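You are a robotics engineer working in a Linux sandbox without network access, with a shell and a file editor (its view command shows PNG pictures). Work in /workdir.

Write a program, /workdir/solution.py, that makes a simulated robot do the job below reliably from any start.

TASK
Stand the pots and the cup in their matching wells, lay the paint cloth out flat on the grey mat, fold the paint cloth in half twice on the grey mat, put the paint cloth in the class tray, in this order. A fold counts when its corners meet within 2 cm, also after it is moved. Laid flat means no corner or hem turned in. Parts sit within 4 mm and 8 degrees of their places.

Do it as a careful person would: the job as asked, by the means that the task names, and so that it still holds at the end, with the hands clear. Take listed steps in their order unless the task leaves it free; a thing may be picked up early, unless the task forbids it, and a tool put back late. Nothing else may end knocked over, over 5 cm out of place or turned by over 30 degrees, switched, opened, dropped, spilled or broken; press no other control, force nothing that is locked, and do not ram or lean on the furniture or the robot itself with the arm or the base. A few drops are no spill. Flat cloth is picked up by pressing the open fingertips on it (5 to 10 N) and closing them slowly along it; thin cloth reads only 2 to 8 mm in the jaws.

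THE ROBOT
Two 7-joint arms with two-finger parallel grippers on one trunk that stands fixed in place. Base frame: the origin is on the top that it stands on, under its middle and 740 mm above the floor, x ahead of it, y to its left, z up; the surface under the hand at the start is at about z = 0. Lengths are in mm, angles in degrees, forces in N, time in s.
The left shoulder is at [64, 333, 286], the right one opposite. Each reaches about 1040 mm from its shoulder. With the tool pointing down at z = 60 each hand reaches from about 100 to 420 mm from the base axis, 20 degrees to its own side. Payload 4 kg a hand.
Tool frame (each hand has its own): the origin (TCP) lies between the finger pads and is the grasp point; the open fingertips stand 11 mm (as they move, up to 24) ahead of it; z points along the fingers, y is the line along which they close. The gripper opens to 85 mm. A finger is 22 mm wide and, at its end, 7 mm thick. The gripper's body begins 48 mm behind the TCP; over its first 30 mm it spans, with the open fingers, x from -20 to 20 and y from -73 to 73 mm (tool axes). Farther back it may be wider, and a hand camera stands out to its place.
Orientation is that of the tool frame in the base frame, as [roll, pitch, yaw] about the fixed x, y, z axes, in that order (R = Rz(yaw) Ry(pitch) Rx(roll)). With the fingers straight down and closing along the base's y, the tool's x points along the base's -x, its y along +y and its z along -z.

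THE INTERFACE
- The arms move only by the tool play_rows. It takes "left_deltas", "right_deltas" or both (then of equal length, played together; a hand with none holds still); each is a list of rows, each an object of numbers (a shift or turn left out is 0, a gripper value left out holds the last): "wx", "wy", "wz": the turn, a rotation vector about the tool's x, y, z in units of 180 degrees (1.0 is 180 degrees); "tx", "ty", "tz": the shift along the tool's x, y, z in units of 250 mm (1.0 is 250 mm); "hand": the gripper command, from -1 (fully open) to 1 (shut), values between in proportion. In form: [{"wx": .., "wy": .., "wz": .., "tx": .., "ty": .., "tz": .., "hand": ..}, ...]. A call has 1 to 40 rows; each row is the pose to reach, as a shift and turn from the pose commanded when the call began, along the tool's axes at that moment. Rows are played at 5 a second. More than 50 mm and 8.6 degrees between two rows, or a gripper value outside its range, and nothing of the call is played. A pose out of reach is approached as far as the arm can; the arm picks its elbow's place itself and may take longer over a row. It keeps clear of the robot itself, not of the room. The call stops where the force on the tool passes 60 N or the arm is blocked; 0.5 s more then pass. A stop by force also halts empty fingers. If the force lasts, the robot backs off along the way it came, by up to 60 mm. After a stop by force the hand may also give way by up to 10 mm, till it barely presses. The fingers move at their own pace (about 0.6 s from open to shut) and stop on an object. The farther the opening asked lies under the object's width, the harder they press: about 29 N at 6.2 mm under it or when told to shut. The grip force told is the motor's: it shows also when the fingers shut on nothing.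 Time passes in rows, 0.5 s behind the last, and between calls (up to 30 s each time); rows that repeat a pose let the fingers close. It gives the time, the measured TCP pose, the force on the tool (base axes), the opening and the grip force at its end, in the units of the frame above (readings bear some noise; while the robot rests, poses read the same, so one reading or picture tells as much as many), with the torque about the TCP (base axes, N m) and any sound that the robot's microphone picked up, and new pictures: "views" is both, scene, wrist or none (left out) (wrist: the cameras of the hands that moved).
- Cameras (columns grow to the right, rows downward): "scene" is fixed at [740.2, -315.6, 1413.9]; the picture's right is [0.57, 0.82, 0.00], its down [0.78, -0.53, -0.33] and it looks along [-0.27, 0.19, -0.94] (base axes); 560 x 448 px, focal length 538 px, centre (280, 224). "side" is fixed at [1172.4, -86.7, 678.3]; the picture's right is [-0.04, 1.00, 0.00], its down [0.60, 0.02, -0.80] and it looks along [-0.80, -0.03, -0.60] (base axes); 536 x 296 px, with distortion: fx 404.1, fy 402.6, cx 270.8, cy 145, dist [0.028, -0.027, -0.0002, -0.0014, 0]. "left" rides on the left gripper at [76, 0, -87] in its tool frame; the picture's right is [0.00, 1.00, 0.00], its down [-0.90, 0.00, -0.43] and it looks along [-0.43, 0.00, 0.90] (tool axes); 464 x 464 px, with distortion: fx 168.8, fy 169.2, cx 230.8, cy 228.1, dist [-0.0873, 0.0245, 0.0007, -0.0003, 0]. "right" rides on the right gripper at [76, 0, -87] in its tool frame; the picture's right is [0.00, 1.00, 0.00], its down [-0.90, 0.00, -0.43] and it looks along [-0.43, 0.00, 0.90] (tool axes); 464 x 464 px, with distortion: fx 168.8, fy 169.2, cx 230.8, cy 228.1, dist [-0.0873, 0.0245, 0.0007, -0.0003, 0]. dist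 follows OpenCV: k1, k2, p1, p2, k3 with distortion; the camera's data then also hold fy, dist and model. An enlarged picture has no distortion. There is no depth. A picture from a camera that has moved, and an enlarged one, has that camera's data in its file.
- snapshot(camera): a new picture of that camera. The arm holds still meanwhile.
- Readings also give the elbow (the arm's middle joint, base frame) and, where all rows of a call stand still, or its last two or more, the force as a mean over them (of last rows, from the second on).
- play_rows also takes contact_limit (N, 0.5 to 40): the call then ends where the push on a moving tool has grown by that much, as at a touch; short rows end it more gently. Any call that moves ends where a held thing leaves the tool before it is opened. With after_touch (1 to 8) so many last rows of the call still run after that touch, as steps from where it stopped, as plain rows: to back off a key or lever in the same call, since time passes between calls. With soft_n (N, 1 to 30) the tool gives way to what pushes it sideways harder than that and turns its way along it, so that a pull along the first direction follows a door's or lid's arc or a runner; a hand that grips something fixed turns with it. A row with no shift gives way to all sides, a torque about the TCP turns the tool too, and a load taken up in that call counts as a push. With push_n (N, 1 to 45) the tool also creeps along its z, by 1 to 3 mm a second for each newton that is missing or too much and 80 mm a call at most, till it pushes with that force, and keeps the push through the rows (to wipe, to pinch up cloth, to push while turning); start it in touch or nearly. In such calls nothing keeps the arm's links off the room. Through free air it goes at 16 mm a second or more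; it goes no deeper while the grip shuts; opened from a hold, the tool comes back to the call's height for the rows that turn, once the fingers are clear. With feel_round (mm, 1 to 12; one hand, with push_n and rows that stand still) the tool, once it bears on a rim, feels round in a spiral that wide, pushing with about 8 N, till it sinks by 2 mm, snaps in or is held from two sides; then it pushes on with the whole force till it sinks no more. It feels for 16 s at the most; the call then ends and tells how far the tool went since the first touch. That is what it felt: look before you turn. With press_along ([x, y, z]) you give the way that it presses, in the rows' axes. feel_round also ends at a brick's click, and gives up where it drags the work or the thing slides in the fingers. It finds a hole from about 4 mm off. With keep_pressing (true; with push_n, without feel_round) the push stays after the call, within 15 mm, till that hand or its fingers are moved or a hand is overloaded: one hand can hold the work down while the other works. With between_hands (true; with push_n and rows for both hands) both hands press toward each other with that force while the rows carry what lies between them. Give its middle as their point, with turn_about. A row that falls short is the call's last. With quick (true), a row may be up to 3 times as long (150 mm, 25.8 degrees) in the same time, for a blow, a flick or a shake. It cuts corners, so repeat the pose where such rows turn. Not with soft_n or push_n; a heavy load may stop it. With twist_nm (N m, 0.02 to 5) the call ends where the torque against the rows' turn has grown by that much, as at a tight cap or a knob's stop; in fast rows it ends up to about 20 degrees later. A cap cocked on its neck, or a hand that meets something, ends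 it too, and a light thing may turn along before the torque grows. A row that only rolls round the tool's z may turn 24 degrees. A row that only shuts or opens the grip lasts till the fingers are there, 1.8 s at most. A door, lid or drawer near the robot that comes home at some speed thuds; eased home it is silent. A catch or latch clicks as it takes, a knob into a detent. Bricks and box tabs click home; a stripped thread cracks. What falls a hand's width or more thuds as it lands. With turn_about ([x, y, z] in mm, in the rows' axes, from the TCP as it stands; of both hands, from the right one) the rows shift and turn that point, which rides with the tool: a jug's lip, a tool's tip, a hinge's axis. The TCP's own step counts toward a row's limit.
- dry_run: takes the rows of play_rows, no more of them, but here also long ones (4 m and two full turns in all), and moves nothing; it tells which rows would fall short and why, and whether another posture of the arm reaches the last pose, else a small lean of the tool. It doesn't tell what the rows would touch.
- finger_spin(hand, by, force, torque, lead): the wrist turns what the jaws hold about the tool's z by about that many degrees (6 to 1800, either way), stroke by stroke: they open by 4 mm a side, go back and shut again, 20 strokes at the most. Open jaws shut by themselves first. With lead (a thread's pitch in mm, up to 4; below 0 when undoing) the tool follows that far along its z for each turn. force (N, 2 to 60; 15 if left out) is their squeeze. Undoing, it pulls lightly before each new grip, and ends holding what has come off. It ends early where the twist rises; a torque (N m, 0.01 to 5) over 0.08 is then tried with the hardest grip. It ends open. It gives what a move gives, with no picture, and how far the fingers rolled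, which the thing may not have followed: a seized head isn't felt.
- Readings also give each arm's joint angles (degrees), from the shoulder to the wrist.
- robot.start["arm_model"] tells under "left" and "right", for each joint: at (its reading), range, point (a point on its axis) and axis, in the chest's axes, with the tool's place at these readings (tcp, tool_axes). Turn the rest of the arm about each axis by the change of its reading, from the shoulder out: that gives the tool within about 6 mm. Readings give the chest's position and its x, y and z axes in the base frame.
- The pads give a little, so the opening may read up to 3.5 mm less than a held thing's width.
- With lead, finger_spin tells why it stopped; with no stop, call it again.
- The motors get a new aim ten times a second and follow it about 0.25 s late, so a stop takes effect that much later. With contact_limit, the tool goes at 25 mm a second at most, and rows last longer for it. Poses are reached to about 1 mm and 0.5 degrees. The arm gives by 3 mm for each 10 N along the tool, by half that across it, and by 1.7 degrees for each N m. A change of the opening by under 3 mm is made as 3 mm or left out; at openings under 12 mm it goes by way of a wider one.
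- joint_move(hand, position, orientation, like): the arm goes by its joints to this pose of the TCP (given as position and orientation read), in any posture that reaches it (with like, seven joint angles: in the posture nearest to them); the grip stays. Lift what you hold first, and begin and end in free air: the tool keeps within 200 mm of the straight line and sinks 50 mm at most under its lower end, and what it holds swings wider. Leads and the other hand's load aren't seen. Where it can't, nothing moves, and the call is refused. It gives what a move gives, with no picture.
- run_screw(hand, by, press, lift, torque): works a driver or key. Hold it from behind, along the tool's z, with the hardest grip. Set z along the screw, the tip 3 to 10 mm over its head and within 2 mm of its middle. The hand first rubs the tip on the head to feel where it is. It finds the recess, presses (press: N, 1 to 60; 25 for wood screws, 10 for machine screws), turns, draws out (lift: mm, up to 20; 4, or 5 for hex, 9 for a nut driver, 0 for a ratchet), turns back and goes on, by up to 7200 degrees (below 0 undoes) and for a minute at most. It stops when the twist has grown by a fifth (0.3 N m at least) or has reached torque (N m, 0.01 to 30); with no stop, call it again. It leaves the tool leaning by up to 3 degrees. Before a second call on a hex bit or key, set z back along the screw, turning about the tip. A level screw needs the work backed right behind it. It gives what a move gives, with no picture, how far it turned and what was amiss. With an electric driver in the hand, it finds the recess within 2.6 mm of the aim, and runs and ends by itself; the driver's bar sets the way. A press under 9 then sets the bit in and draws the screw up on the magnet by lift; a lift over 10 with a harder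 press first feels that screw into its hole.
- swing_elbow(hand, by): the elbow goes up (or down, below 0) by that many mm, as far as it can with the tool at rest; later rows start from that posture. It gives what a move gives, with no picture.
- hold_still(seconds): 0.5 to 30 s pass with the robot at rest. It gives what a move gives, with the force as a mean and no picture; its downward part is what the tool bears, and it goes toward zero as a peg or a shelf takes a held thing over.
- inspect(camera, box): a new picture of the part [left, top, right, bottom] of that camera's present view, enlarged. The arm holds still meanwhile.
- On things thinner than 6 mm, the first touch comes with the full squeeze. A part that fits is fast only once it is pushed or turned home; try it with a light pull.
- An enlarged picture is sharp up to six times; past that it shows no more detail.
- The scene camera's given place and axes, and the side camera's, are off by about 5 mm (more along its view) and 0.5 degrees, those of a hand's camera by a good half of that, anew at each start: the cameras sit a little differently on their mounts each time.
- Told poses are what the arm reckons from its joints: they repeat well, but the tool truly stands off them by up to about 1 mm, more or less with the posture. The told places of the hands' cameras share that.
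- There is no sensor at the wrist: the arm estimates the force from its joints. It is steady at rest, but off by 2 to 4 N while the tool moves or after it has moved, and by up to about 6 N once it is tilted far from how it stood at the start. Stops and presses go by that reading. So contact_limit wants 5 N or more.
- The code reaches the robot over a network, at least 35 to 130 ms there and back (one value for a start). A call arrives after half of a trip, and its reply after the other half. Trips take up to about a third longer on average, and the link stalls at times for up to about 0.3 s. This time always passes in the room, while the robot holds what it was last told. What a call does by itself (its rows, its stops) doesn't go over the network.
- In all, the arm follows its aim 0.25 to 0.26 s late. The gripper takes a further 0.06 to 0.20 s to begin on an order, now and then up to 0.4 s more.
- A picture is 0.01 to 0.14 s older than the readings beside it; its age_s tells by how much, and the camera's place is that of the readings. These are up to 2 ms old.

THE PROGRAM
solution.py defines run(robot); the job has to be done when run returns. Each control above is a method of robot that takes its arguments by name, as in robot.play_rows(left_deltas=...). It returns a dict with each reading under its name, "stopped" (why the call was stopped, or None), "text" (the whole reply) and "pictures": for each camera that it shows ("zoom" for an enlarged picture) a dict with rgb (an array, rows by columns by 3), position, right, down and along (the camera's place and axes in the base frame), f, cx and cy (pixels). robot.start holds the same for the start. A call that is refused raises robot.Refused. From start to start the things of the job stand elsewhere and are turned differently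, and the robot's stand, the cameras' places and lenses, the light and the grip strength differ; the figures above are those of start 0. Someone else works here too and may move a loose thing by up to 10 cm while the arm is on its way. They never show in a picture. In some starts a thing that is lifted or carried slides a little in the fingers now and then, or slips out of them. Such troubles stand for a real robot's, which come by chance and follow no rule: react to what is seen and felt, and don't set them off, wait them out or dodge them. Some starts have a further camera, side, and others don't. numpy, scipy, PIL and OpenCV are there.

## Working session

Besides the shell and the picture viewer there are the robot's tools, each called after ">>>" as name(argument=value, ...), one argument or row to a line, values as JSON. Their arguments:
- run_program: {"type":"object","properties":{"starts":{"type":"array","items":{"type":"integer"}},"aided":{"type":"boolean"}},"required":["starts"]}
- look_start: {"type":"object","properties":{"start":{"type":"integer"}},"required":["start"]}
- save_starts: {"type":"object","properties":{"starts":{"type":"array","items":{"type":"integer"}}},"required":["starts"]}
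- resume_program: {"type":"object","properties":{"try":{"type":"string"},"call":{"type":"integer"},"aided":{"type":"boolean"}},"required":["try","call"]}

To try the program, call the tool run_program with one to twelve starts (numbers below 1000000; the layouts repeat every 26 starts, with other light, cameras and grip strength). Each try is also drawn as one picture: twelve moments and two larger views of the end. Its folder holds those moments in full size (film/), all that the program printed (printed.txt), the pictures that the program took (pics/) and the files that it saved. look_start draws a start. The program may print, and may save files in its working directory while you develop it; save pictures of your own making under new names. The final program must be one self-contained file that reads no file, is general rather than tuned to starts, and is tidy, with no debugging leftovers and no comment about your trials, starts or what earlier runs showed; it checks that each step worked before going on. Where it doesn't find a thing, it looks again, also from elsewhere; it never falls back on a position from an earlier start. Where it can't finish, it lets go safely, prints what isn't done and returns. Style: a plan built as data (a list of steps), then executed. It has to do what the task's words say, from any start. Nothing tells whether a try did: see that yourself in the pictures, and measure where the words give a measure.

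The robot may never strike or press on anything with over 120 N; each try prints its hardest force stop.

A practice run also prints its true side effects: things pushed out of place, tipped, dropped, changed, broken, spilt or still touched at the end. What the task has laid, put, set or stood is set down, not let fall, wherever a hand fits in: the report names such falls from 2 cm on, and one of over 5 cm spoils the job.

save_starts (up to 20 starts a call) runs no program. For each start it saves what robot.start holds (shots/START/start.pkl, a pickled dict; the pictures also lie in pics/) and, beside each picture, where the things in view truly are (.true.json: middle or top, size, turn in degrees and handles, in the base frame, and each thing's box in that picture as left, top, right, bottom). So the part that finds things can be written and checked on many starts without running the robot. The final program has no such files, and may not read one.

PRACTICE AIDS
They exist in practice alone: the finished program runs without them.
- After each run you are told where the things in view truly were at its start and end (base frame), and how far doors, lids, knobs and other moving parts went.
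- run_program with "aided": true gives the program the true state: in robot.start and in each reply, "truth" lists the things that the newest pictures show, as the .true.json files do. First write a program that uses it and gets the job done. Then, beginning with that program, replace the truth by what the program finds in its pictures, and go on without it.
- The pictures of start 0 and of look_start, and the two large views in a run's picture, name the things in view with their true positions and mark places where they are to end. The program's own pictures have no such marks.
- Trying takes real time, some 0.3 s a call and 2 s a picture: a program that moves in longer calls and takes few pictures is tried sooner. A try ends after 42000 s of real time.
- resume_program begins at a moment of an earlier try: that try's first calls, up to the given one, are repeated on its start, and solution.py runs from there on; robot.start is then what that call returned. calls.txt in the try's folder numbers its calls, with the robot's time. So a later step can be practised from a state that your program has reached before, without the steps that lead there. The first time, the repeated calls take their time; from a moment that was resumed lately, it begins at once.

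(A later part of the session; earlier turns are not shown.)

```bash
cd /workdir; cat src/a_motion.py src/h_plan.py src/x_dev.py src/e25.py
```

```text
import collections
import copy
import functools
import itertools
import math

import cv2
import numpy as np
from scipy import ndimage, optimize
from scipy.spatial.transform import Rotation

HANDS = ("left", "right")
SHOULDER = {"left": np.array([60.0, 330.0, 286.0]), "right": np.array([60.0, -330.0, 286.0])}
UPPER_ARM, FOREARM, WRIST_TO_TCP = 421.0, 314.0, 309.5
FINGERS_DOWN = np.diag([-1.0, 1.0, -1.0])
FULL_GAP = 85.0
ROWS_PER_S = 5


def norm(v):
    return float(np.linalg.norm(v))


def unit(v):
    v = np.asarray(v, float)
    return v / max(norm(v), 1e-9)


def heading(v):
    return math.degrees(math.atan2(v[1], v[0]))


def along(degrees):
    return np.array([math.cos(math.radians(degrees)), math.sin(math.radians(degrees))])


def cross(a, b):
    return np.array([a[1] * b[2] - a[2] * b[1], a[2] * b[0] - a[0] * b[2], a[0] * b[1] - a[1] * b[0]])


def wrap(degrees):
    return (degrees + 180.0) % 360.0 - 180.0


def at(xy, z):
    return np.array([xy[0], xy[1], z], float)


def tip_ahead(gap):
    """How far the fingertips stand ahead of the TCP at this opening."""
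    return 24.3 - 57.2 * (1 - math.sqrt(1 - (gap / 114.3 - 0.09) ** 2))


class Pose:
    """A tool pose: the fingers point down, turned by yaw, then leant over.

    At yaw 0 the jaws close along y and the camera is on the -x side. Yaw is not wrapped, so
    that it also tells how the wrist is wound. lean is a level vector in degrees that points
    to where the wrist leans."""

    def __init__(self, p, yaw, lean=(0.0, 0.0)):
        self.p, self.yaw, self.lean = np.array(p, float), float(yaw), np.array(lean, float)

    def axes(self):
        tilt = cv2.Rodrigues(np.radians([-self.lean[1], self.lean[0], 0.0]))[0]
        return tilt @ cv2.Rodrigues(np.radians([0.0, 0.0, self.yaw]))[0] @ FINGERS_DOWN

    def but(self, p=None, z=None, yaw=None, lean=None):
        p = self.p if p is None else p
        return Pose(p if z is None else at(p, z), self.yaw if yaw is None else yaw,
                    self.lean if lean is None else lean)

    def shifted(self, by):
        return self.but(p=self.p + by)

    def toward(self, other, share):
        return Pose(self.p + (other.p - self.p) * share, self.yaw + (other.yaw - self.yaw) * share,
                    self.lean + (other.lean - self.lean) * share)


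def azimuth(hand, pose):
    return heading(pose.p - WRIST_TO_TCP * pose.axes[:, 2] - SHOULDER[hand])


def wound(hand, pose):
    """The same pose, with the winding of the yaw that the wrist's range allows."""
    base = azimuth(hand, pose)
    return pose.but(yaw=base + (pose.yaw - base) % 360.0)


def posture(hand, pose):
    """Joint angles with the elbow up, and the degrees to spare at the tightest joint."""
    axes = pose.axes
    tool = axes[:, 2]
    reach = pose.p - WRIST_TO_TCP * tool - SHOULDER[hand]
    span = norm(reach)
    cosine = (span ** 2 - UPPER_ARM ** 2 - FOREARM ** 2) / (2 * UPPER_ARM * FOREARM)
    if abs(cosine) >= 1:
        return None, -abs(span - 490.0) / 5
    elbow = math.acos(cosine)
    shoulder = math.acos(reach[2] / span) - math.atan2(FOREARM * math.sin(elbow), UPPER_ARM + FOREARM * cosine)
    out = unit(at(reach, 0))
    side = cross([0, 0, 1], out)
    fore = out * math.sin(shoulder + elbow) + at((0, 0), math.cos(shoulder + elbow))
    hinge = unit(cross(fore, tool))
    twist = math.degrees(math.atan2(cross(side, hinge) @ fore, side @ hinge))
    bend = math.degrees(math.acos(np.clip(fore @ tool, -1, 1)))
    roll = math.degrees(math.atan2(cross(hinge, -axes[:, 1]) @ tool, -hinge @ axes[:, 1]))
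    expected = heading(out) + 180.0 - pose.yaw
    roll = expected + wrap(roll - expected)
    sign = 1 if hand == "left" else -1
    joints = [-sign * heading(out), math.degrees(shoulder), 0.0, math.degrees(elbow), sign * twist, bend, sign * roll]
    spare = min(145 - joints[3], joints[3] - 12, 117 - bend, bend, 175 - abs(roll), 175 - abs(twist))
    return joints, spare


def swing(hand, start, end):
    """Poses from start to end that take the wrist round the arm's base, with the lean turning along."""
    def polar(pose):
        wrist = (pose.p - WRIST_TO_TCP * pose.axes[:, 2] - SHOULDER[hand])[:2]
        lean = [pose.lean @ along(pose.yaw), pose.lean @ along(pose.yaw + 90)]
        return np.array([norm(wrist), heading(wrist), pose.p[2], pose.yaw, *lean])

    a, b = polar(start), polar(end)
    count = 1 + int(max(abs(b[1] - a[1]) / 15, abs(b[3] - a[3]) / 40))
    poses = []
    for k in range(1, count + 1):
        radius, bearing, z, yaw, ahead, aside = a + (b - a) * k / count
        pose = Pose((0, 0, 0), yaw, ahead * along(yaw) + aside * along(yaw + 90))
        wrist = SHOULDER[hand][:2] + radius * along(bearing)
        poses.append(pose.but(p=wrist + WRIST_TO_TCP * pose.axes[:2, 2], z=z))
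    return poses


class Trouble(Exception):
    """A step that can't be done."""


class Mishap(Exception):
    """Something that went wrong and is put right by starting afresh."""


class NoWay(Mishap):
    """A move that the arms can't make."""


class Rig:
    """Moves the two arms through poses in the base frame."""

    def __init__(self, robot):
        self.robot = robot
        self.now = robot.start
        self.aim = {}
        self.mount = {hand: np.zeros(6) for hand in HANDS}

    def call(self, name, **arguments):
        try:
            reply = getattr(self.robot, name)(**arguments)
        except self.robot.Refused as why:
            log("   refused", name, why)  #D
            raise NoWay(f"the robot refused a call ({why})") from why
        if "left_position" in reply:
            self.now = reply
        return reply

    def pose(self, hand):
        axes = Rotation.from_euler("xyz", self.now[hand + "_orientation"], degrees=True).as_matrix()
        up = -axes[:, 2]
        pose = Pose(self.now[hand + "_position"], 0.0, unit(up[:2]) * math.degrees(math.acos(min(up[2], 1.0))))
        yaw = heading((pose.axes @ FINGERS_DOWN).T @ -axes[:, 0])
        roll = self.now[hand + "_joint angles"][6] * (1 if hand == "left" else -1)
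        expected = azimuth(hand, pose.but(yaw=yaw)) + 180.0 - roll
        return pose.but(yaw=expected + wrap(yaw - expected))

    def gap(self, hand):
        return self.now[hand + "_finger_gap"]

    def origin(self, hand):
        """The commanded pose: the reading, unless the hand was left pressing on something."""
        return self.aim.get(hand) or self.pose(hand)

    def rows(self, hand, track):
        start = self.origin(hand)
        back = start.axes.T
        rows = []
        for pose, gap in track:
            shift = back @ (pose.p - start.p) / 250.0
            turn = Rotation.from_matrix(back @ pose.axes).as_rotvec() / math.pi
            row = dict(zip(("tx", "ty", "tz", "wx", "wy", "wz"), map(float, [*shift, *turn])))
            if gap is not None:
                row["hand"] = float(np.clip(1 - 2 * gap / FULL_GAP, -1, 1))
            rows.append(row)
        return rows

    def play(self, tracks, pressing=False, **options):
        """Plays a (pose, gap) for each row; returns why it was stopped, or None."""
        for first in range(0, len(next(iter(tracks.values()))), 40):
            parts = {hand: track[first:first + 40] for hand, track in tracks.items()}
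            reply = self.call("play_rows", **{h + "_deltas": self.rows(h, t) for h, t in parts.items()}, **options)
            for hand, part in parts.items():
                self.aim[hand] = part[-1][0] if pressing and not reply["stopped"] else None
            trace(self, tracks)  #D
            if reply["stopped"]:
                return reply["stopped"]
        return None

    def tracks(self, ways, speed, gap=None, turn_rate=40.0):
        """Rows through each hand's list of poses, with the hands in step."""
        here = {hand: self.origin(hand) for hand in ways}
        tracks = {hand: [] for hand in ways}
        for stage in zip(*ways.values()):
            goal = dict(zip(ways, stage))
            seconds = max(max(norm(goal[h].p - here[h].p) / speed,
                              math.hypot(goal[h].yaw - here[h].yaw, norm(goal[h].lean - here[h].lean)) / turn_rate)
                          for h in ways)
            count = max(1, math.ceil(seconds * ROWS_PER_S))
            for hand in ways:
                tracks[hand] += [(here[hand].toward(goal[hand], (k + 1) / count), gap) for k in range(count)]
            here = goal
        return tracks

    def move(self, ways, speed=220.0, gap=None, rest=0, **options):
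        ways = {hand: way if isinstance(way, list) else [way] for hand, way in ways.items()}
        tracks = self.tracks(ways, speed, gap)
        return self.play({hand: track + track[-1:] * rest for hand, track in tracks.items()}, **options)

    def jump(self, hand, pose, like=None):
        """Goes by the joints to a pose, with the elbow up."""
        self.call("joint_move", hand=hand, position=[float(v) for v in pose.p],
                  orientation=[float(v) for v in Rotation.from_matrix(pose.axes).as_euler("xyz", degrees=True)],
                  like=[float(v) for v in (like or posture(hand, pose)[0])])
        self.aim[hand] = None

    def reset_elbow(self, hand, pose, limit=22):
        """If the elbow has wandered to the side, goes to a pose in free air with it up again."""
        if abs(self.now[hand + "_joint angles"][2]) < limit:
            return False
        here = self.pose(hand)
        self.move({hand: here.but(z=max(here.p[2], 220))})
        try:
            self.jump(hand, pose)
        except NoWay:
            return False
        trace(self, [hand], "elbow")  #D
        return True

    def reachable(self, ways):
        """Whether the robot itself finds every pose of these ways in reach and clear of its body."""
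        rows = {hand + "_deltas": self.rows(hand, [(pose, None) for pose in way]) for hand, way in ways.items()}
        try:
            text = self.call("dry_run", **rows)["text"]
            log("   dry:", text[:150])  #D
            return "fall short" not in text
        except NoWay:
            return False

    def view(self, camera):
        """The camera's picture from the last call, or else a new one."""
        picture = (self.now.get("pictures") or {}).get(camera)
        return self.as_view(camera, picture or self.call("snapshot", camera=camera)["pictures"][camera])

    def as_view(self, camera, picture):
        return View(picture, self.gap(camera)).remounted(self.mount[camera]) if camera in HANDS else View(picture)

    def zoom(self, camera, centre, radius):
        """An enlarged picture of a circle on the table."""
        view = self.view(camera)
        pixels = view.pixels([at(centre + radius * along(turn), 0) for turn in range(0, 360, 30)])
        size = view.rgb.shape[1::-1]
        box = np.clip([pixels.min(axis=0), pixels.max(axis=0)], 0, size).round().astype(int).ravel().tolist()
        return self.as_view(camera, self.call("inspect", camera=camera, box=box)["pictures"]["zoom"])



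Step = collections.namedtuple("Step", "what do check builds_on_last", defaults=(None, False))
SETBACKS = 8


def make_plan(pots, cloth):
    """The job's steps. One with no check of its own goes on till it sees that it is done."""
    return [Step("find the tray and its wells", pots.find_wells),
            *[Step(f"stand the {vessel.name} in its well", functools.partial(pots.stand, vessel)) for vessel in VESSELS],
            Step("find the grey mat", cloth.find_mat),
            Step("lay the cloth flat on the mat", cloth.lay_flat),
            Step("fold the cloth once", cloth.fold_once, cloth.is_folded_once, True),
            Step("fold the cloth a second time", cloth.fold_twice, cloth.is_folded_twice, True),
            Step("put the cloth in the tray", cloth.put_in_tray, cloth.is_in_tray, True),
            Step("see that the pots and the cup still stand in their wells", pots.restand)]


def worked(step, cloth):
    try:
        step.do()
        return step.check is None or step.check()
    except Mishap as mishap:
        log("MISHAP", mishap)  #D
        cloth.let_go()
        return False


def execute(plan, cloth):
    """Does the steps in turn. After a setback it goes back to the last step whose result still holds."""
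    index = setbacks = retries = 0
    try:
        while index < len(plan):
            if worked(plan[index], cloth):
                log("DONE", plan[index].what, cloth.rig.now["t"])  #D
                index, retries = index + 1, 0
                continue
            setbacks, retries = setbacks + 1, retries + 1
            log("SETBACK", plan[index].what, cloth.rig.now["t"])  #D
            if setbacks > SETBACKS:
                raise Trouble("too many setbacks")
            while plan[index].builds_on_last and not (retries < 3 and plan[index - 1].check and plan[index - 1].check()):
                index -= 1
    except (Trouble, Mishap) as trouble:
        print(f"Stopped: {trouble}. Not done:", "; ".join(step.what for step in plan[index:]))
        log("TROUBLE", trouble)  #D


def run(robot):
    rig = Rig(robot)
    pots = PotWork(rig)
    cloth = ClothWork(rig, pots)
    try:  #D
        execute(make_plan(pots, cloth), cloth)
    except Exception:  #D
        import traceback; log(traceback.format_exc())  #D
    cloth.withdraw()
    log("END", rig.now["t"], round(time.time() - T0))  #D
import time
T0 = time.time()
def log(*a):
    with open('log.txt', 'a') as f: print(*a, file=f)
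def thing(r, name):
    return [t for t in (r.get('truth') or []) if t['name'].startswith(name)]
def true_xy(g, v):
    t = thing(g.now, v.paint + ' ')
    return t[0]['centre'] if t else ''
def trace(g, hands, tag=''):
    L = g.now; g.n = getattr(g, 'n', 0) + 1
    log(f"     .{tag} t={L['t']} R{time.time()-T0:.0f}", *[f"{h[0]}:{L[h+'_position']} F{[round(v) for v in L[h+'_ft_force']]} g{L[h+'_finger_gap']} q{[round(v) for v in L[h+'_joint angles']]}".replace(', ',',') for h in hands], ' '.join(L.get('pictures') or {}))
    for l in L['text'].split('\n'):
        if not l.startswith(('t:', 'left_', 'right_', 'chest', 'left joints', 'right joints')): log('       !', l[:220])
def truth(g, r=None, quiet=False):
    t = thing(r or g.now, 'paint cloth')
    if not t:
        t = thing(g.call('snapshot', camera='scene'), 'paint cloth')
    if t:
        t = t[0]; g.open = t.get('lies_open')
        if not quiet: log('  TRUE cloth', {k: v for k, v in t.items() if k not in ('name', 'box', 'corners')})
        return np.array(t['own_corners']), np.array(t['centre'])
V = dict(rounds=30, cap=6000, hin=20, cin=17, drag=38, up=20, hover=5.5, hover2=7, lz=18, vend=0, same=False)
def short_truth(g, r=None):
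    t = thing(r or g.now, 'paint cloth')
    if t: g.C = np.array(t[0]['own_corners']); g.open = t[0].get('lies_open')
    return (str(np.array(t[0]['own_corners']).round().astype(int).tolist()).replace(' ', ''), t[0].get('lies_open')) if t else None
def overtime():
    if time.time() - T0 > V.get('cap', 3000): raise Trouble('time')
def peek(W, tag, target=None, r=110):
    if target is not None and V.get('cams') and tag not in V.get('skip', ()):
        pics(W.rig, tag, target, r, V['cams'].get(tag, V['cams'][None]))
    elif V.get('peek', True):
        r = W.rig.call('snapshot', camera='scene'); log('PEEK', tag, r.get('t'), short_truth(W.rig, r))
    overtime()
def report(W, sight, hand):
    g = W.rig; g.k = getattr(g, 'k', 0) + 1; T = short_truth(g); C = g.C[:, :2] if T else np.zeros((4, 2))
    log('SIGHT', g.k, hand, g.now['t'], T, [(int(np.argmin(np.linalg.norm(C - k.xy, axis=1))), round(float(np.min(np.linalg.norm(C - k.xy, axis=1)))), k.side, round(k.score, 2), round(k.tip, 1)) for k in sight.corners])
    G = sight.grid; im = np.ascontiguousarray(sight.picture.astype(np.uint8)); px = lambda p: tuple(int(round(x)) for x in G.cell(p)[::-1])
    for k in sight.corners:
        cv2.line(im, px(k.place(-5, -5)), px(k.place(55, -5)), (0, 255, 0), 1); cv2.line(im, px(k.place(-5, -5)), px(k.place(-5, 80)), (0, 255, 0), 1)
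    for k, p in enumerate(C): cv2.circle(im, px(p), 4, [(0, 255, 0), (0, 255, 255), (0, 0, 255), (255, 0, 255)][k], 1)
    cv2.imwrite('sight%02d.png' % g.k, im[::-1, ::-1, ::-1])
    overtime()
def mismatch(g):
    if not hasattr(g, 'C'): return None
    C = g.C[:, :2]
    return round(norm(C[0] - C[1])), round(norm(C[2] - C[3])), round(max(norm(p - q) for p in C for q in C))
STARTS = [235, 236, 239, 241, 242, 244, 247, 249, 251, 252, 254, 257]
def run(robot):
    V.update(cap=9000)
    V['cams'] = {None: ('scene',), 'shut': ('left',), 'foldlift': ('left',)}; V['skip'] = ('tent', 'trayturn', 'foldhang', 'foldlaid', 'trayin')
    rig = Rig(robot); pots = PotWork(rig); W = ClothWork(rig, pots)
    try:
        plan = make_plan(pots, W); n = [s.what for s in plan].index('lay the cloth flat on the mat')
        execute(plan, W)
        while time.time() - T0 < 6800:
            log('AGAIN', rig.now['t']); execute(plan[n:], W)
        W.withdraw()
    except Exception as e:
        import traceback; log(traceback.format_exc())
    log('END', rig.now['t'], round(time.time() - T0))
```

```bash
cd /workdir; cat src/f_sight.py src/b_camera.py
```

```text
LONG, SHORT = 391.0, 272.0
STRIPES = (26.0, 41.5)


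def spots(firsts, seconds):
    return np.array(list(itertools.product(firsts, seconds)), float)


def sides_of(quad):
    return np.linalg.norm(np.roll(quad, -1, axis=0) - quad, axis=1)


class Corner(collections.namedtuple("Corner", "xy course side score tip")):
    """A corner of the cloth. Its long hem runs along course; its short hem goes off to the left (side 1) or right."""

    def place(self, on_long, on_short):
        return self.xy + on_long * along(self.course) + on_short * along(self.course + 90 * self.side)

    @property
    def sure(self):
        return self.score - 0.3 * (1 - self.tip)


class ClothSight:
    """What one picture shows of the cloth, on a level raster."""

    STRIPE_RUN = np.arange(4, 80, 8)
    LOOKS_OF_CORNER = (("plain", spots((4, 11, 18), STRIPE_RUN[2:])),
                       ("red", spots(STRIPES, STRIPE_RUN)),
                       ("plain", spots((33.7, 50), STRIPE_RUN)),
                       ("bare", spots((-4, -9), np.arange(-4, 80, 8))),
                       ("bare", spots(np.arange(-4, 54, 8), (-4, -9))))
    TIP = np.array([(6.0, 6.0), (5.0, 10.0), (10.0, 5.0)])

    def __init__(self, view, centre, radius, height, in_tray=False):
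        self.grid = grid = Grid.around(centre, radius, 1.5)
        points = grid.points(height)
        self.seen = view.sample(view.clear, points) > 0.99
        r, g, b = np.log(view.sample(cv2.GaussianBlur(view.rgb, (0, 0), 0.5), points) + 6.0).transpose(2, 0, 1)
        tones = np.stack([r - g, b - g, g])
        inked = self.seen & (np.abs(tones[1] + 0.16) < 0.16)
        lines = ndimage.white_tophat(tones[0], 9) > 0.1
        from_bold, from_print = (ndimage.distance_transform_edt(~(inked & printed)) * grid.step
                                 for printed in (tones[0] > 0.52, (tones[0] > 0.52) | lines))
        beside = self.seen & (from_bold > 3) & (from_bold < 9) & (np.abs(tones[0]) < 0.14) & (tones[1] < -0.02)
        beige = np.median(tones[:, beside], axis=1) if beside.sum() > 60 else (0.02, -0.12, np.percentile(g, 97))
        red, blue, light = tones - np.reshape(beige, (3, 1, 1))
        hue = np.maximum.reduce([blue / 0.18, (blue + 0.057 * red) / -0.24, red / -0.15, red / 0.16 * (from_print > 5)])
        dark = ramp(light + 1.08 * np.maximum(red, 0) * (from_print <= 5), 0.0, -0.45)
        bare = ramp(0.65 * hue + 0.35 * dark, 0.3, 0.7)
        if in_tray:
            bare = np.maximum(ramp(hue, 0.8, 1.2), ramp(red + 0.04 * np.minimum(light, 0), 0.02, 0.055) * (from_print > 2.5))
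        self.picture = view.sample(view.rgb, points)  #D
        self.maps = {"cloth": (1 - bare) * self.seen, "bare": bare * self.seen}
        self.maps["red"] = self.maps["cloth"] * ramp(red, 0.15, 0.5)
        self.maps["plain"] = self.maps["cloth"] - self.maps["red"]

    def values(self, kind, xy):
        cells = np.moveaxis(self.grid.cell(xy), -1, 0)
        return ndimage.map_coordinates(self.maps[kind], cells, order=1)

    def patch(self):
        """The raster cells of the one patch of cloth that bears the most print."""
        solid = ndimage.binary_opening(self.maps["cloth"] > 0.5, iterations=3)
        solid = ndimage.binary_closing(solid, iterations=2)
        labels, count = ndimage.label(solid)
        weights = ndimage.sum(self.maps["red"] * ndimage.binary_dilation(self.maps["plain"] > 0.8, iterations=3) + 0.02,
                              labels, np.arange(1, count + 1))
        if count == 0 or weights.max() < 80:
            return np.zeros_like(solid)
        return ndimage.binary_fill_holes(labels == 1 + np.argmax(weights))

    def places(self, inset=0):
        """The places on the patch that lie at least this far inside it."""
        return self.grid.place(np.argwhere(ndimage.distance_transform_edt(self.patch) * self.grid.step > inset))

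    @property
    def centre(self):
        return self.places().mean(axis=0) if self.patch.any() else None

    @property
    def middle(self):
        """The place that lies deepest within the patch and near to its centre."""
        depth = ndimage.distance_transform_edt(self.patch) * self.grid.step
        return self.grid.peak(depth - 0.3 * np.hypot(self.grid.x - self.centre[0], self.grid.y - self.centre[1]))[0]

    @property
    def share(self):
        """The patch's area as a share of the whole cloth's."""
        return self.patch.sum() * self.grid.step ** 2 / (LONG * SHORT)

    @property
    def cut_off(self):
        """Whether the patch reaches to where the picture ends."""
        return bool((self.patch & ~ndimage.binary_erosion(self.seen, iterations=6)).any())

    def likeness(self, xy, course, side):
        """How well each part of a corner's pattern matches, for arrays of places and courses."""
        turn = np.radians(course)[..., None, None]
        ahead = np.concatenate([np.cos(turn), np.sin(turn)], -1)
        aside = side * np.concatenate([-np.sin(turn), np.cos(turn)], -1)
        return np.array([self.values(kind, xy[..., None, :] + at[:, :1] * ahead + at[:, 1:] * aside).mean(axis=-1)
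                         for kind, at in self.LOOKS_OF_CORNER + (("plain", self.TIP),)])

    def corner_near(self, xy, course, side):
        def misfit(trial):
            parts = self.likeness(trial[:2], trial[2], side)
            edges = self.values("cloth", [Corner(trial[:2], trial[2], side, 0, 0).place(*at) for at in hems])
            return -parts[:5].sum() - 0.3 * parts[5] + 0.5 * np.abs(edges - 0.5).mean()

        hems = np.vstack([spots([0], range(24, 70, 9)), spots(range(24, 58, 6), [0])])
        first = np.array([*xy, course])
        best = optimize.minimize(misfit, first, method="Nelder-Mead", options={
            "initial_simplex": first + np.vstack([np.zeros(3), 3 * np.eye(3)]), "xatol": 0.2, "fatol": 0.003}).x
        parts = self.likeness(best[:2], best[2], side)
        return Corner(best[:2], wrap(best[2]), side, float(parts[:5].prod() ** 0.5), float(parts[5]))

    def corners(self):
        """The corners that lie open with nothing around them, the clearest first."""
        share = self.grid.ring_mean(self.patch.astype(np.float32), 30)
        outside = ndimage.distance_transform_edt(~self.patch) * self.grid.step
        places = self.grid.place(2 * np.argwhere(((share > 0.1) & (share < 0.36) & (outside < 16))[::2, ::2]))
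        courses = np.arange(0.0, 360.0, 6.0)
        found = []
        for side in (1, -1):
            scores = self.likeness(places[:, None], courses[None], side)[:5].prod(axis=0)
            while scores.size and scores.max() > 0.15:
                place, course = np.unravel_index(np.argmax(scores), scores.shape)
                found.append(self.corner_near(places[place], courses[course], side))
                scores[np.linalg.norm(places - places[place], axis=1) < 35] = 0
        found = [corner for corner in found if corner.sure > 0.55]
        found += [corner for corner in self.frame if all(norm(corner.xy - seen.xy) > 20 for seen in found)
                  and self.values("cloth", [corner.place(8, 45), corner.place(45, 8)]).min() > 0.5]
        return sorted(found, key=lambda corner: -corner.sure)

    def frame(self):
        """If the cloth lies flat but for its corners: where these belong, in turn and beginning with a long hem."""
        if self.share < 0.9:
            return []
        quad = self.outline()
        quad = np.roll(quad, np.argmax(sides_of(quad)) % 2, axis=0)
        excess = sides_of(quad) - [LONG, SHORT] * 2
        if excess.min() < -8 or excess.max() > 18:
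            return []
        courses = [heading(quad[k ^ 1] - quad[k]) for k in range(4)]
        return [Corner(xy, course, np.sign(wrap(heading(quad.mean(axis=0) - xy) - course)), 0.9, 0.0)
                for xy, course in zip(quad, courses)]

    def tips(self):
        """The points at which the patch sticks out, as corners of no known side. Stripes speak for a true corner."""
        places, tips = self.places(), []
        for turn in range(0, 360, 20) if len(places) else ():
            xy = places[np.argmax(places @ along(turn))]
            near = places[np.linalg.norm(places - xy, axis=1) < 70]
            pointed = 1 - len(near) * self.grid.step ** 2 / (math.pi * 70 ** 2 / 2)
            score = 0.6 * min(pointed, 0.5) + min(self.values("red", near).mean(), 0.15)
            tips.append(Corner(xy, heading(near.mean(axis=0) - xy), 0, score, 1.0))
        tips.sort(key=lambda tip: -tip.score)
        return [tip for k, tip in enumerate(tips) if all(norm(tip.xy - better.xy) > 40 for better in tips[:k])]

    def hems(self):
        """Pairs of open corners with a whole hem between them, and that hem's length."""
        for first, second in itertools.combinations(self.corners, 2):
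            line = second.xy - first.xy
            for length, turn in ((LONG, 0), (SHORT, 90)):
                askew = max(abs(wrap(first.course + turn * first.side - heading(line))),
                            abs(wrap(second.course + turn * second.side - heading(-line))))
                if first.side != second.side and -45 < norm(line) - length < 12 and askew < 25:
                    yield first, second, length

    def lies_flat(self):
        """Whether the whole cloth shows, with no corner or hem turned in."""
        whole = [corner for corner in self.corners if corner.score > 0.6 and corner.tip > 0.85]
        if not self.frame or not all(any(norm(place.xy - c.xy) < 8 for c in whole) for place in self.frame):
            return False
        quad = np.array([corner.place(8, 8) for corner in self.frame])
        cover = [self.values("cloth", np.linspace(a, b, 60)) for a, b in zip(quad, np.roll(quad, -1, axis=0))]
        return ndimage.uniform_filter1d(np.concatenate(cover), 6).min() > 0.5

    def outline(self):
        """The corners, in turn, of the four straight lines that fit the patch's rim."""
        rims, _ = cv2.findContours(self.patch.astype(np.uint8), cv2.RETR_EXTERNAL, cv2.CHAIN_APPROX_NONE)
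        rim = self.grid.place(max(rims, key=len)[:, 0, ::-1]).astype(np.float32)
        quad = cv2.boxPoints(cv2.minAreaRect(rim)).astype(float)
        for reach in (25, 8):
            lines = []
            for a, b in zip(quad, np.roll(quad, -1, axis=0)):
                way = unit(b - a)
                on, off = (rim - a) @ way, (rim - a) @ (-way[1], way[0])
                near = rim[(np.abs(off) < reach) & (on > 12) & (on < norm(b - a) - 12)]
                fit = cv2.fitLine(near, cv2.DIST_HUBER, 0, 0.01, 0.01).ravel() if len(near) > 20 else (*way, *a)
                lines.append(cross((fit[2], fit[3], 1), (fit[2] + fit[0], fit[3] + fit[1], 1)))
            meets = np.array([cross(lines[k - 1], lines[k]) for k in range(4)], float)
            quad = meets[:, :2] / meets[:, 2:]
        return quad + [unit(xy - quad.mean(axis=0)) for xy in quad]

    def mismatch(self, quad):
        """How far apart the corners of a twice folded cloth lie, whose outline ends with its open corner.

        Layers that stick out make steps there. The top layer's stripes tell its length, and so that of the bottom
        layer, which is the rest of the same sheet."""
        course = heading(quad[2] + quad[3] - quad[0] - quad[1])
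        sharp = ndimage.binary_opening(self.patch | (self.maps["cloth"] > 0.5), np.ones((3, 3)))
        places = self.grid.place(np.argwhere(sharp & ndimage.binary_dilation(self.patch, iterations=3)))
        places = places[(places - quad[0]) @ along(course) > 110]
        ahead, inward = (places - quad[0]) @ along(course) - LONG / 2, (places - quad[3]) @ along(course - 90)
        steps = places[[np.argmax(ahead - 0.25 * inward), np.argmax(0.25 * ahead - inward)]]
        stripes = (self.values("red", places) > 0.5) & (inward > 25) & (inward < 75)
        if stripes.sum() < 100:
            return math.inf
        top = np.polyfit(inward[stripes], ahead[stripes], 1)[1] + np.mean(STRIPES)
        lengthwise = ahead[inward < 35].max() - min(top, 3 - top)
        sideways = max(np.ptp(inward[ahead > ahead.max() - 50]) - SHORT / 2 - 1, 0)
        self.parts = np.round([norm(steps[0] - steps[1]), lengthwise, sideways, top], 1)  #D
        return max(norm(steps[0] - steps[1]), math.hypot(lengthwise, sideways))


Mat = collections.namedtuple("Mat", "centre far edge")
MAT_SIZE = np.array([500.0, 540.0])


def find_mat(view):
    """The grey mat's middle, the x of its far side and that of the table's edge beyond it (or None)."""
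    grid = Grid((0, -500), (950, 700), 3.0)
    seen = view.sample(view.clear, grid.points())
    red, blue, light = (view.sample(tone, grid.points()) for tone in view.tones)
    grey = ramp(blue, -0.08, -0.02) * ramp(np.abs(red + 0.04), 0.16, 0.10) * ramp(np.abs(light + 0.1), 0.6, 0.4)
    wood = ramp(red, 0.10, 0.16) * ramp(blue, -0.15, -0.25)
    size = (MAT_SIZE / grid.step).round().astype(int)
    score = cv2.blur(((grey - wood) * seen).astype(np.float32), tuple(size[::-1]), borderType=cv2.BORDER_CONSTANT)
    centre, share = grid.peak(score)
    if share < 0.3:
        return None
    far = centre[0] + MAT_SIZE[0] / 2
    beside = (np.abs(grid.y - centre[1]) < 220) & (seen > 0.99)
    profile = (blue * beside).sum(axis=1) / np.maximum(beside.sum(axis=1), 1)
    rise = np.convolve(profile, [0.25] * 4 + [0] + [-0.25] * 4, "same")
    rise *= (np.abs(grid.x[:, 0] - far - 95) < 80) & (ndimage.minimum_filter1d(beside.sum(axis=1), 11) > 40)
    return Mat(centre, far, grid.x[np.argmax(rise), 0] if rise.max() > 0.06 else None)

WOOD = np.array([166.0, 136.0, 97.0])


def ramp(value, zero, one):
    return np.clip((value - zero) / (one - zero), 0.0, 1.0)


class View:
    """One picture with its camera."""

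    def __init__(self, picture, gap=None):
        self.rgb = np.asarray(picture["rgb"]).astype(np.float32)
        self.position = np.array(picture["position"], float)
        self.axes = np.array([picture["right"], picture["down"], picture["along"]], float)
        self.focal = np.array([picture["f"], picture.get("fy") or picture["f"]], float)
        self.centre = np.array([picture["cx"], picture["cy"]], float)
        self.dist = np.array(picture["dist"] if picture.get("dist") is not None else np.zeros(5), float)
        self.clear = np.ones(self.rgb.shape[:2], np.float32)
        if gap is not None:
            self.clear[self.fingers(gap)] = 0

    def fingers(self, gap):
        """The part of a hand camera's picture that its own gripper covers at this opening."""
        rows, columns = np.indices(self.rgb.shape[:2])
        across = np.abs(columns - self.centre[0]) / self.focal[0]
        pad = gap / 252.0
        edge = np.interp(across, (pad - 0.03, pad - 0.02, pad + 0.11, pad + 0.25, pad + 0.5, 1.4),
                         (0.6, 0.08, 0.08, 0.31, 0.35, 0.85))
        return (rows - self.centre[1]) / self.focal[1] > edge

    def remounted(self, error):
        """This view with the camera shifted (mm) and turned (degrees) along its own axes."""
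        view = copy.copy(self)
        view.position = self.position + error[:3] @ self.axes
        view.axes = Rotation.from_rotvec(error[3:], degrees=True).as_matrix().T @ self.axes
        return view

    def pixels(self, points):
        """Where points of the base frame show; far outside for points behind the camera."""
        local = (np.asarray(points, float) - self.position) @ self.axes.T
        depth = np.maximum(local[..., 2], 1e-3)
        x, y = local[..., 0] / depth, local[..., 1] / depth
        r2 = np.minimum(x * x + y * y, 9.0)
        k1, k2, p1, p2, k3 = self.dist
        radial = 1 + r2 * (k1 + r2 * (k2 + r2 * k3))
        bent = np.stack([x * radial + 2 * p1 * x * y + p2 * (r2 + 2 * x * x),
                         y * radial + p1 * (r2 + 2 * y * y) + 2 * p2 * x * y], -1)
        return np.clip(bent * self.focal + self.centre - 0.5, -5000, 5000)

    def sample(self, image, points):
        """The image's values at a two-dimensional array of points, 0 where they don't show."""
        pixels = self.pixels(points).astype(np.float32)
        return cv2.remap(image, pixels[..., 0], pixels[..., 1], cv2.INTER_LINEAR, borderValue=0)

    def shade(self):
        return np.log(self.rgb + 20.0)

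    def tones(self):
        """Logarithms of red and of blue over green, and of the brightness, balanced on the wood."""
        rgb = cv2.GaussianBlur(self.rgb, (0, 0), 0.6) + 6.0
        table = Grid((0, -500), (620, 300), 8.0).points()
        seen = self.sample(rgb, table)[self.sample(self.clear, table) > 0.99]
        red, blue = seen[:, 0] / seen[:, 1], seen[:, 2] / seen[:, 1]
        wood = seen[(red > 1.08) & (red < 1.45) & (blue > 0.55) & (blue < 0.83)]
        if len(wood) > 100:
            rgb = rgb * ((WOOD + 6.0) / np.median(wood, axis=0)).astype(np.float32)
        r, g, b = np.log(rgb).transpose(2, 0, 1)
        return r - g, b - g, g - np.float32(math.log(WOOD[1] + 6.0))

    def paints(self):
        """For each paint, how much each pixel looks like it."""
        red, blue, light = self.tones
        level = np.clip(128 + 80 * light * self.clear, 0, 255).astype(np.uint8)
        light = light - np.clip((cv2.medianBlur(level, 121) - np.float32(128)) / 80, -0.6, 0.3)
        plain = ramp(np.abs(red), 0.17, 0.10) * ramp(blue, -0.24, -0.15) * ramp(blue, 0.30, 0.20)
        dull = ramp(red, -0.17, -0.10) * ramp(red, 0.40, 0.30) * ramp(blue, -0.48, -0.38) * ramp(blue, 0.30, 0.20)
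        return {"white": plain * ramp(blue, -0.13, -0.07) * ramp(light, 0.12, 0.32),
                "black": np.maximum(plain * ramp(light, -0.15, -0.30), dull * ramp(light, -0.55, -0.80)),
                "yellow": ramp(red, 0.26, 0.16) * ramp(red, -0.20, -0.12) * ramp(blue + red, -0.30, -0.44),
                "red": ramp(red, 0.48, 0.70),
                "blue": ramp(blue, 0.22, 0.42),
                "green": ramp(red, -0.12, -0.25) * ramp(blue, -0.02, -0.12),
                "teal": ramp(red, -0.35, -0.55) * ramp(blue, -0.15, -0.08) * ramp(blue, 0.35, 0.25),
                "beige": (ramp(red, 0.15, 0.10) * ramp(red, -0.06, -0.02) * ramp(blue, -0.06, -0.10)
                          * ramp(blue, -0.45, -0.38))}


class Grid:
    """A level raster in the base frame: rows run along x, columns along y."""

    def __init__(self, low, high, step):
        self.low, self.step = np.array(low, float), step
        self.x, self.y = np.meshgrid(np.arange(low[0], high[0], step), np.arange(low[1], high[1], step), indexing="ij")

    @classmethod
    def around(cls, centre, radius, step):
        return cls(np.asarray(centre)[:2] - radius, np.asarray(centre)[:2] + radius, step)

    def points(self, z=0.0):
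        return np.stack([self.x, self.y, np.full(self.x.shape, float(z))], -1)

    def place(self, cells):
        return self.low + np.asarray(cells, float) * self.step

    def cell(self, xy):
        return (np.asarray(xy, float)[..., :2] - self.low) / self.step

    def peak(self, score):
        cell = np.unravel_index(np.argmax(score), score.shape)
        return self.place(cell), float(score[cell])

    def ring_mean(self, image, outer, inner=-1.0):
        reach = int(outer / self.step)
        distance = np.hypot(*np.mgrid[-reach:reach + 1, -reach:reach + 1]) * self.step
        kernel = ((distance <= outer) & (distance > inner)).astype(np.float32)
        return cv2.filter2D(image, -1, kernel / kernel.sum(), borderType=cv2.BORDER_CONSTANT)
```

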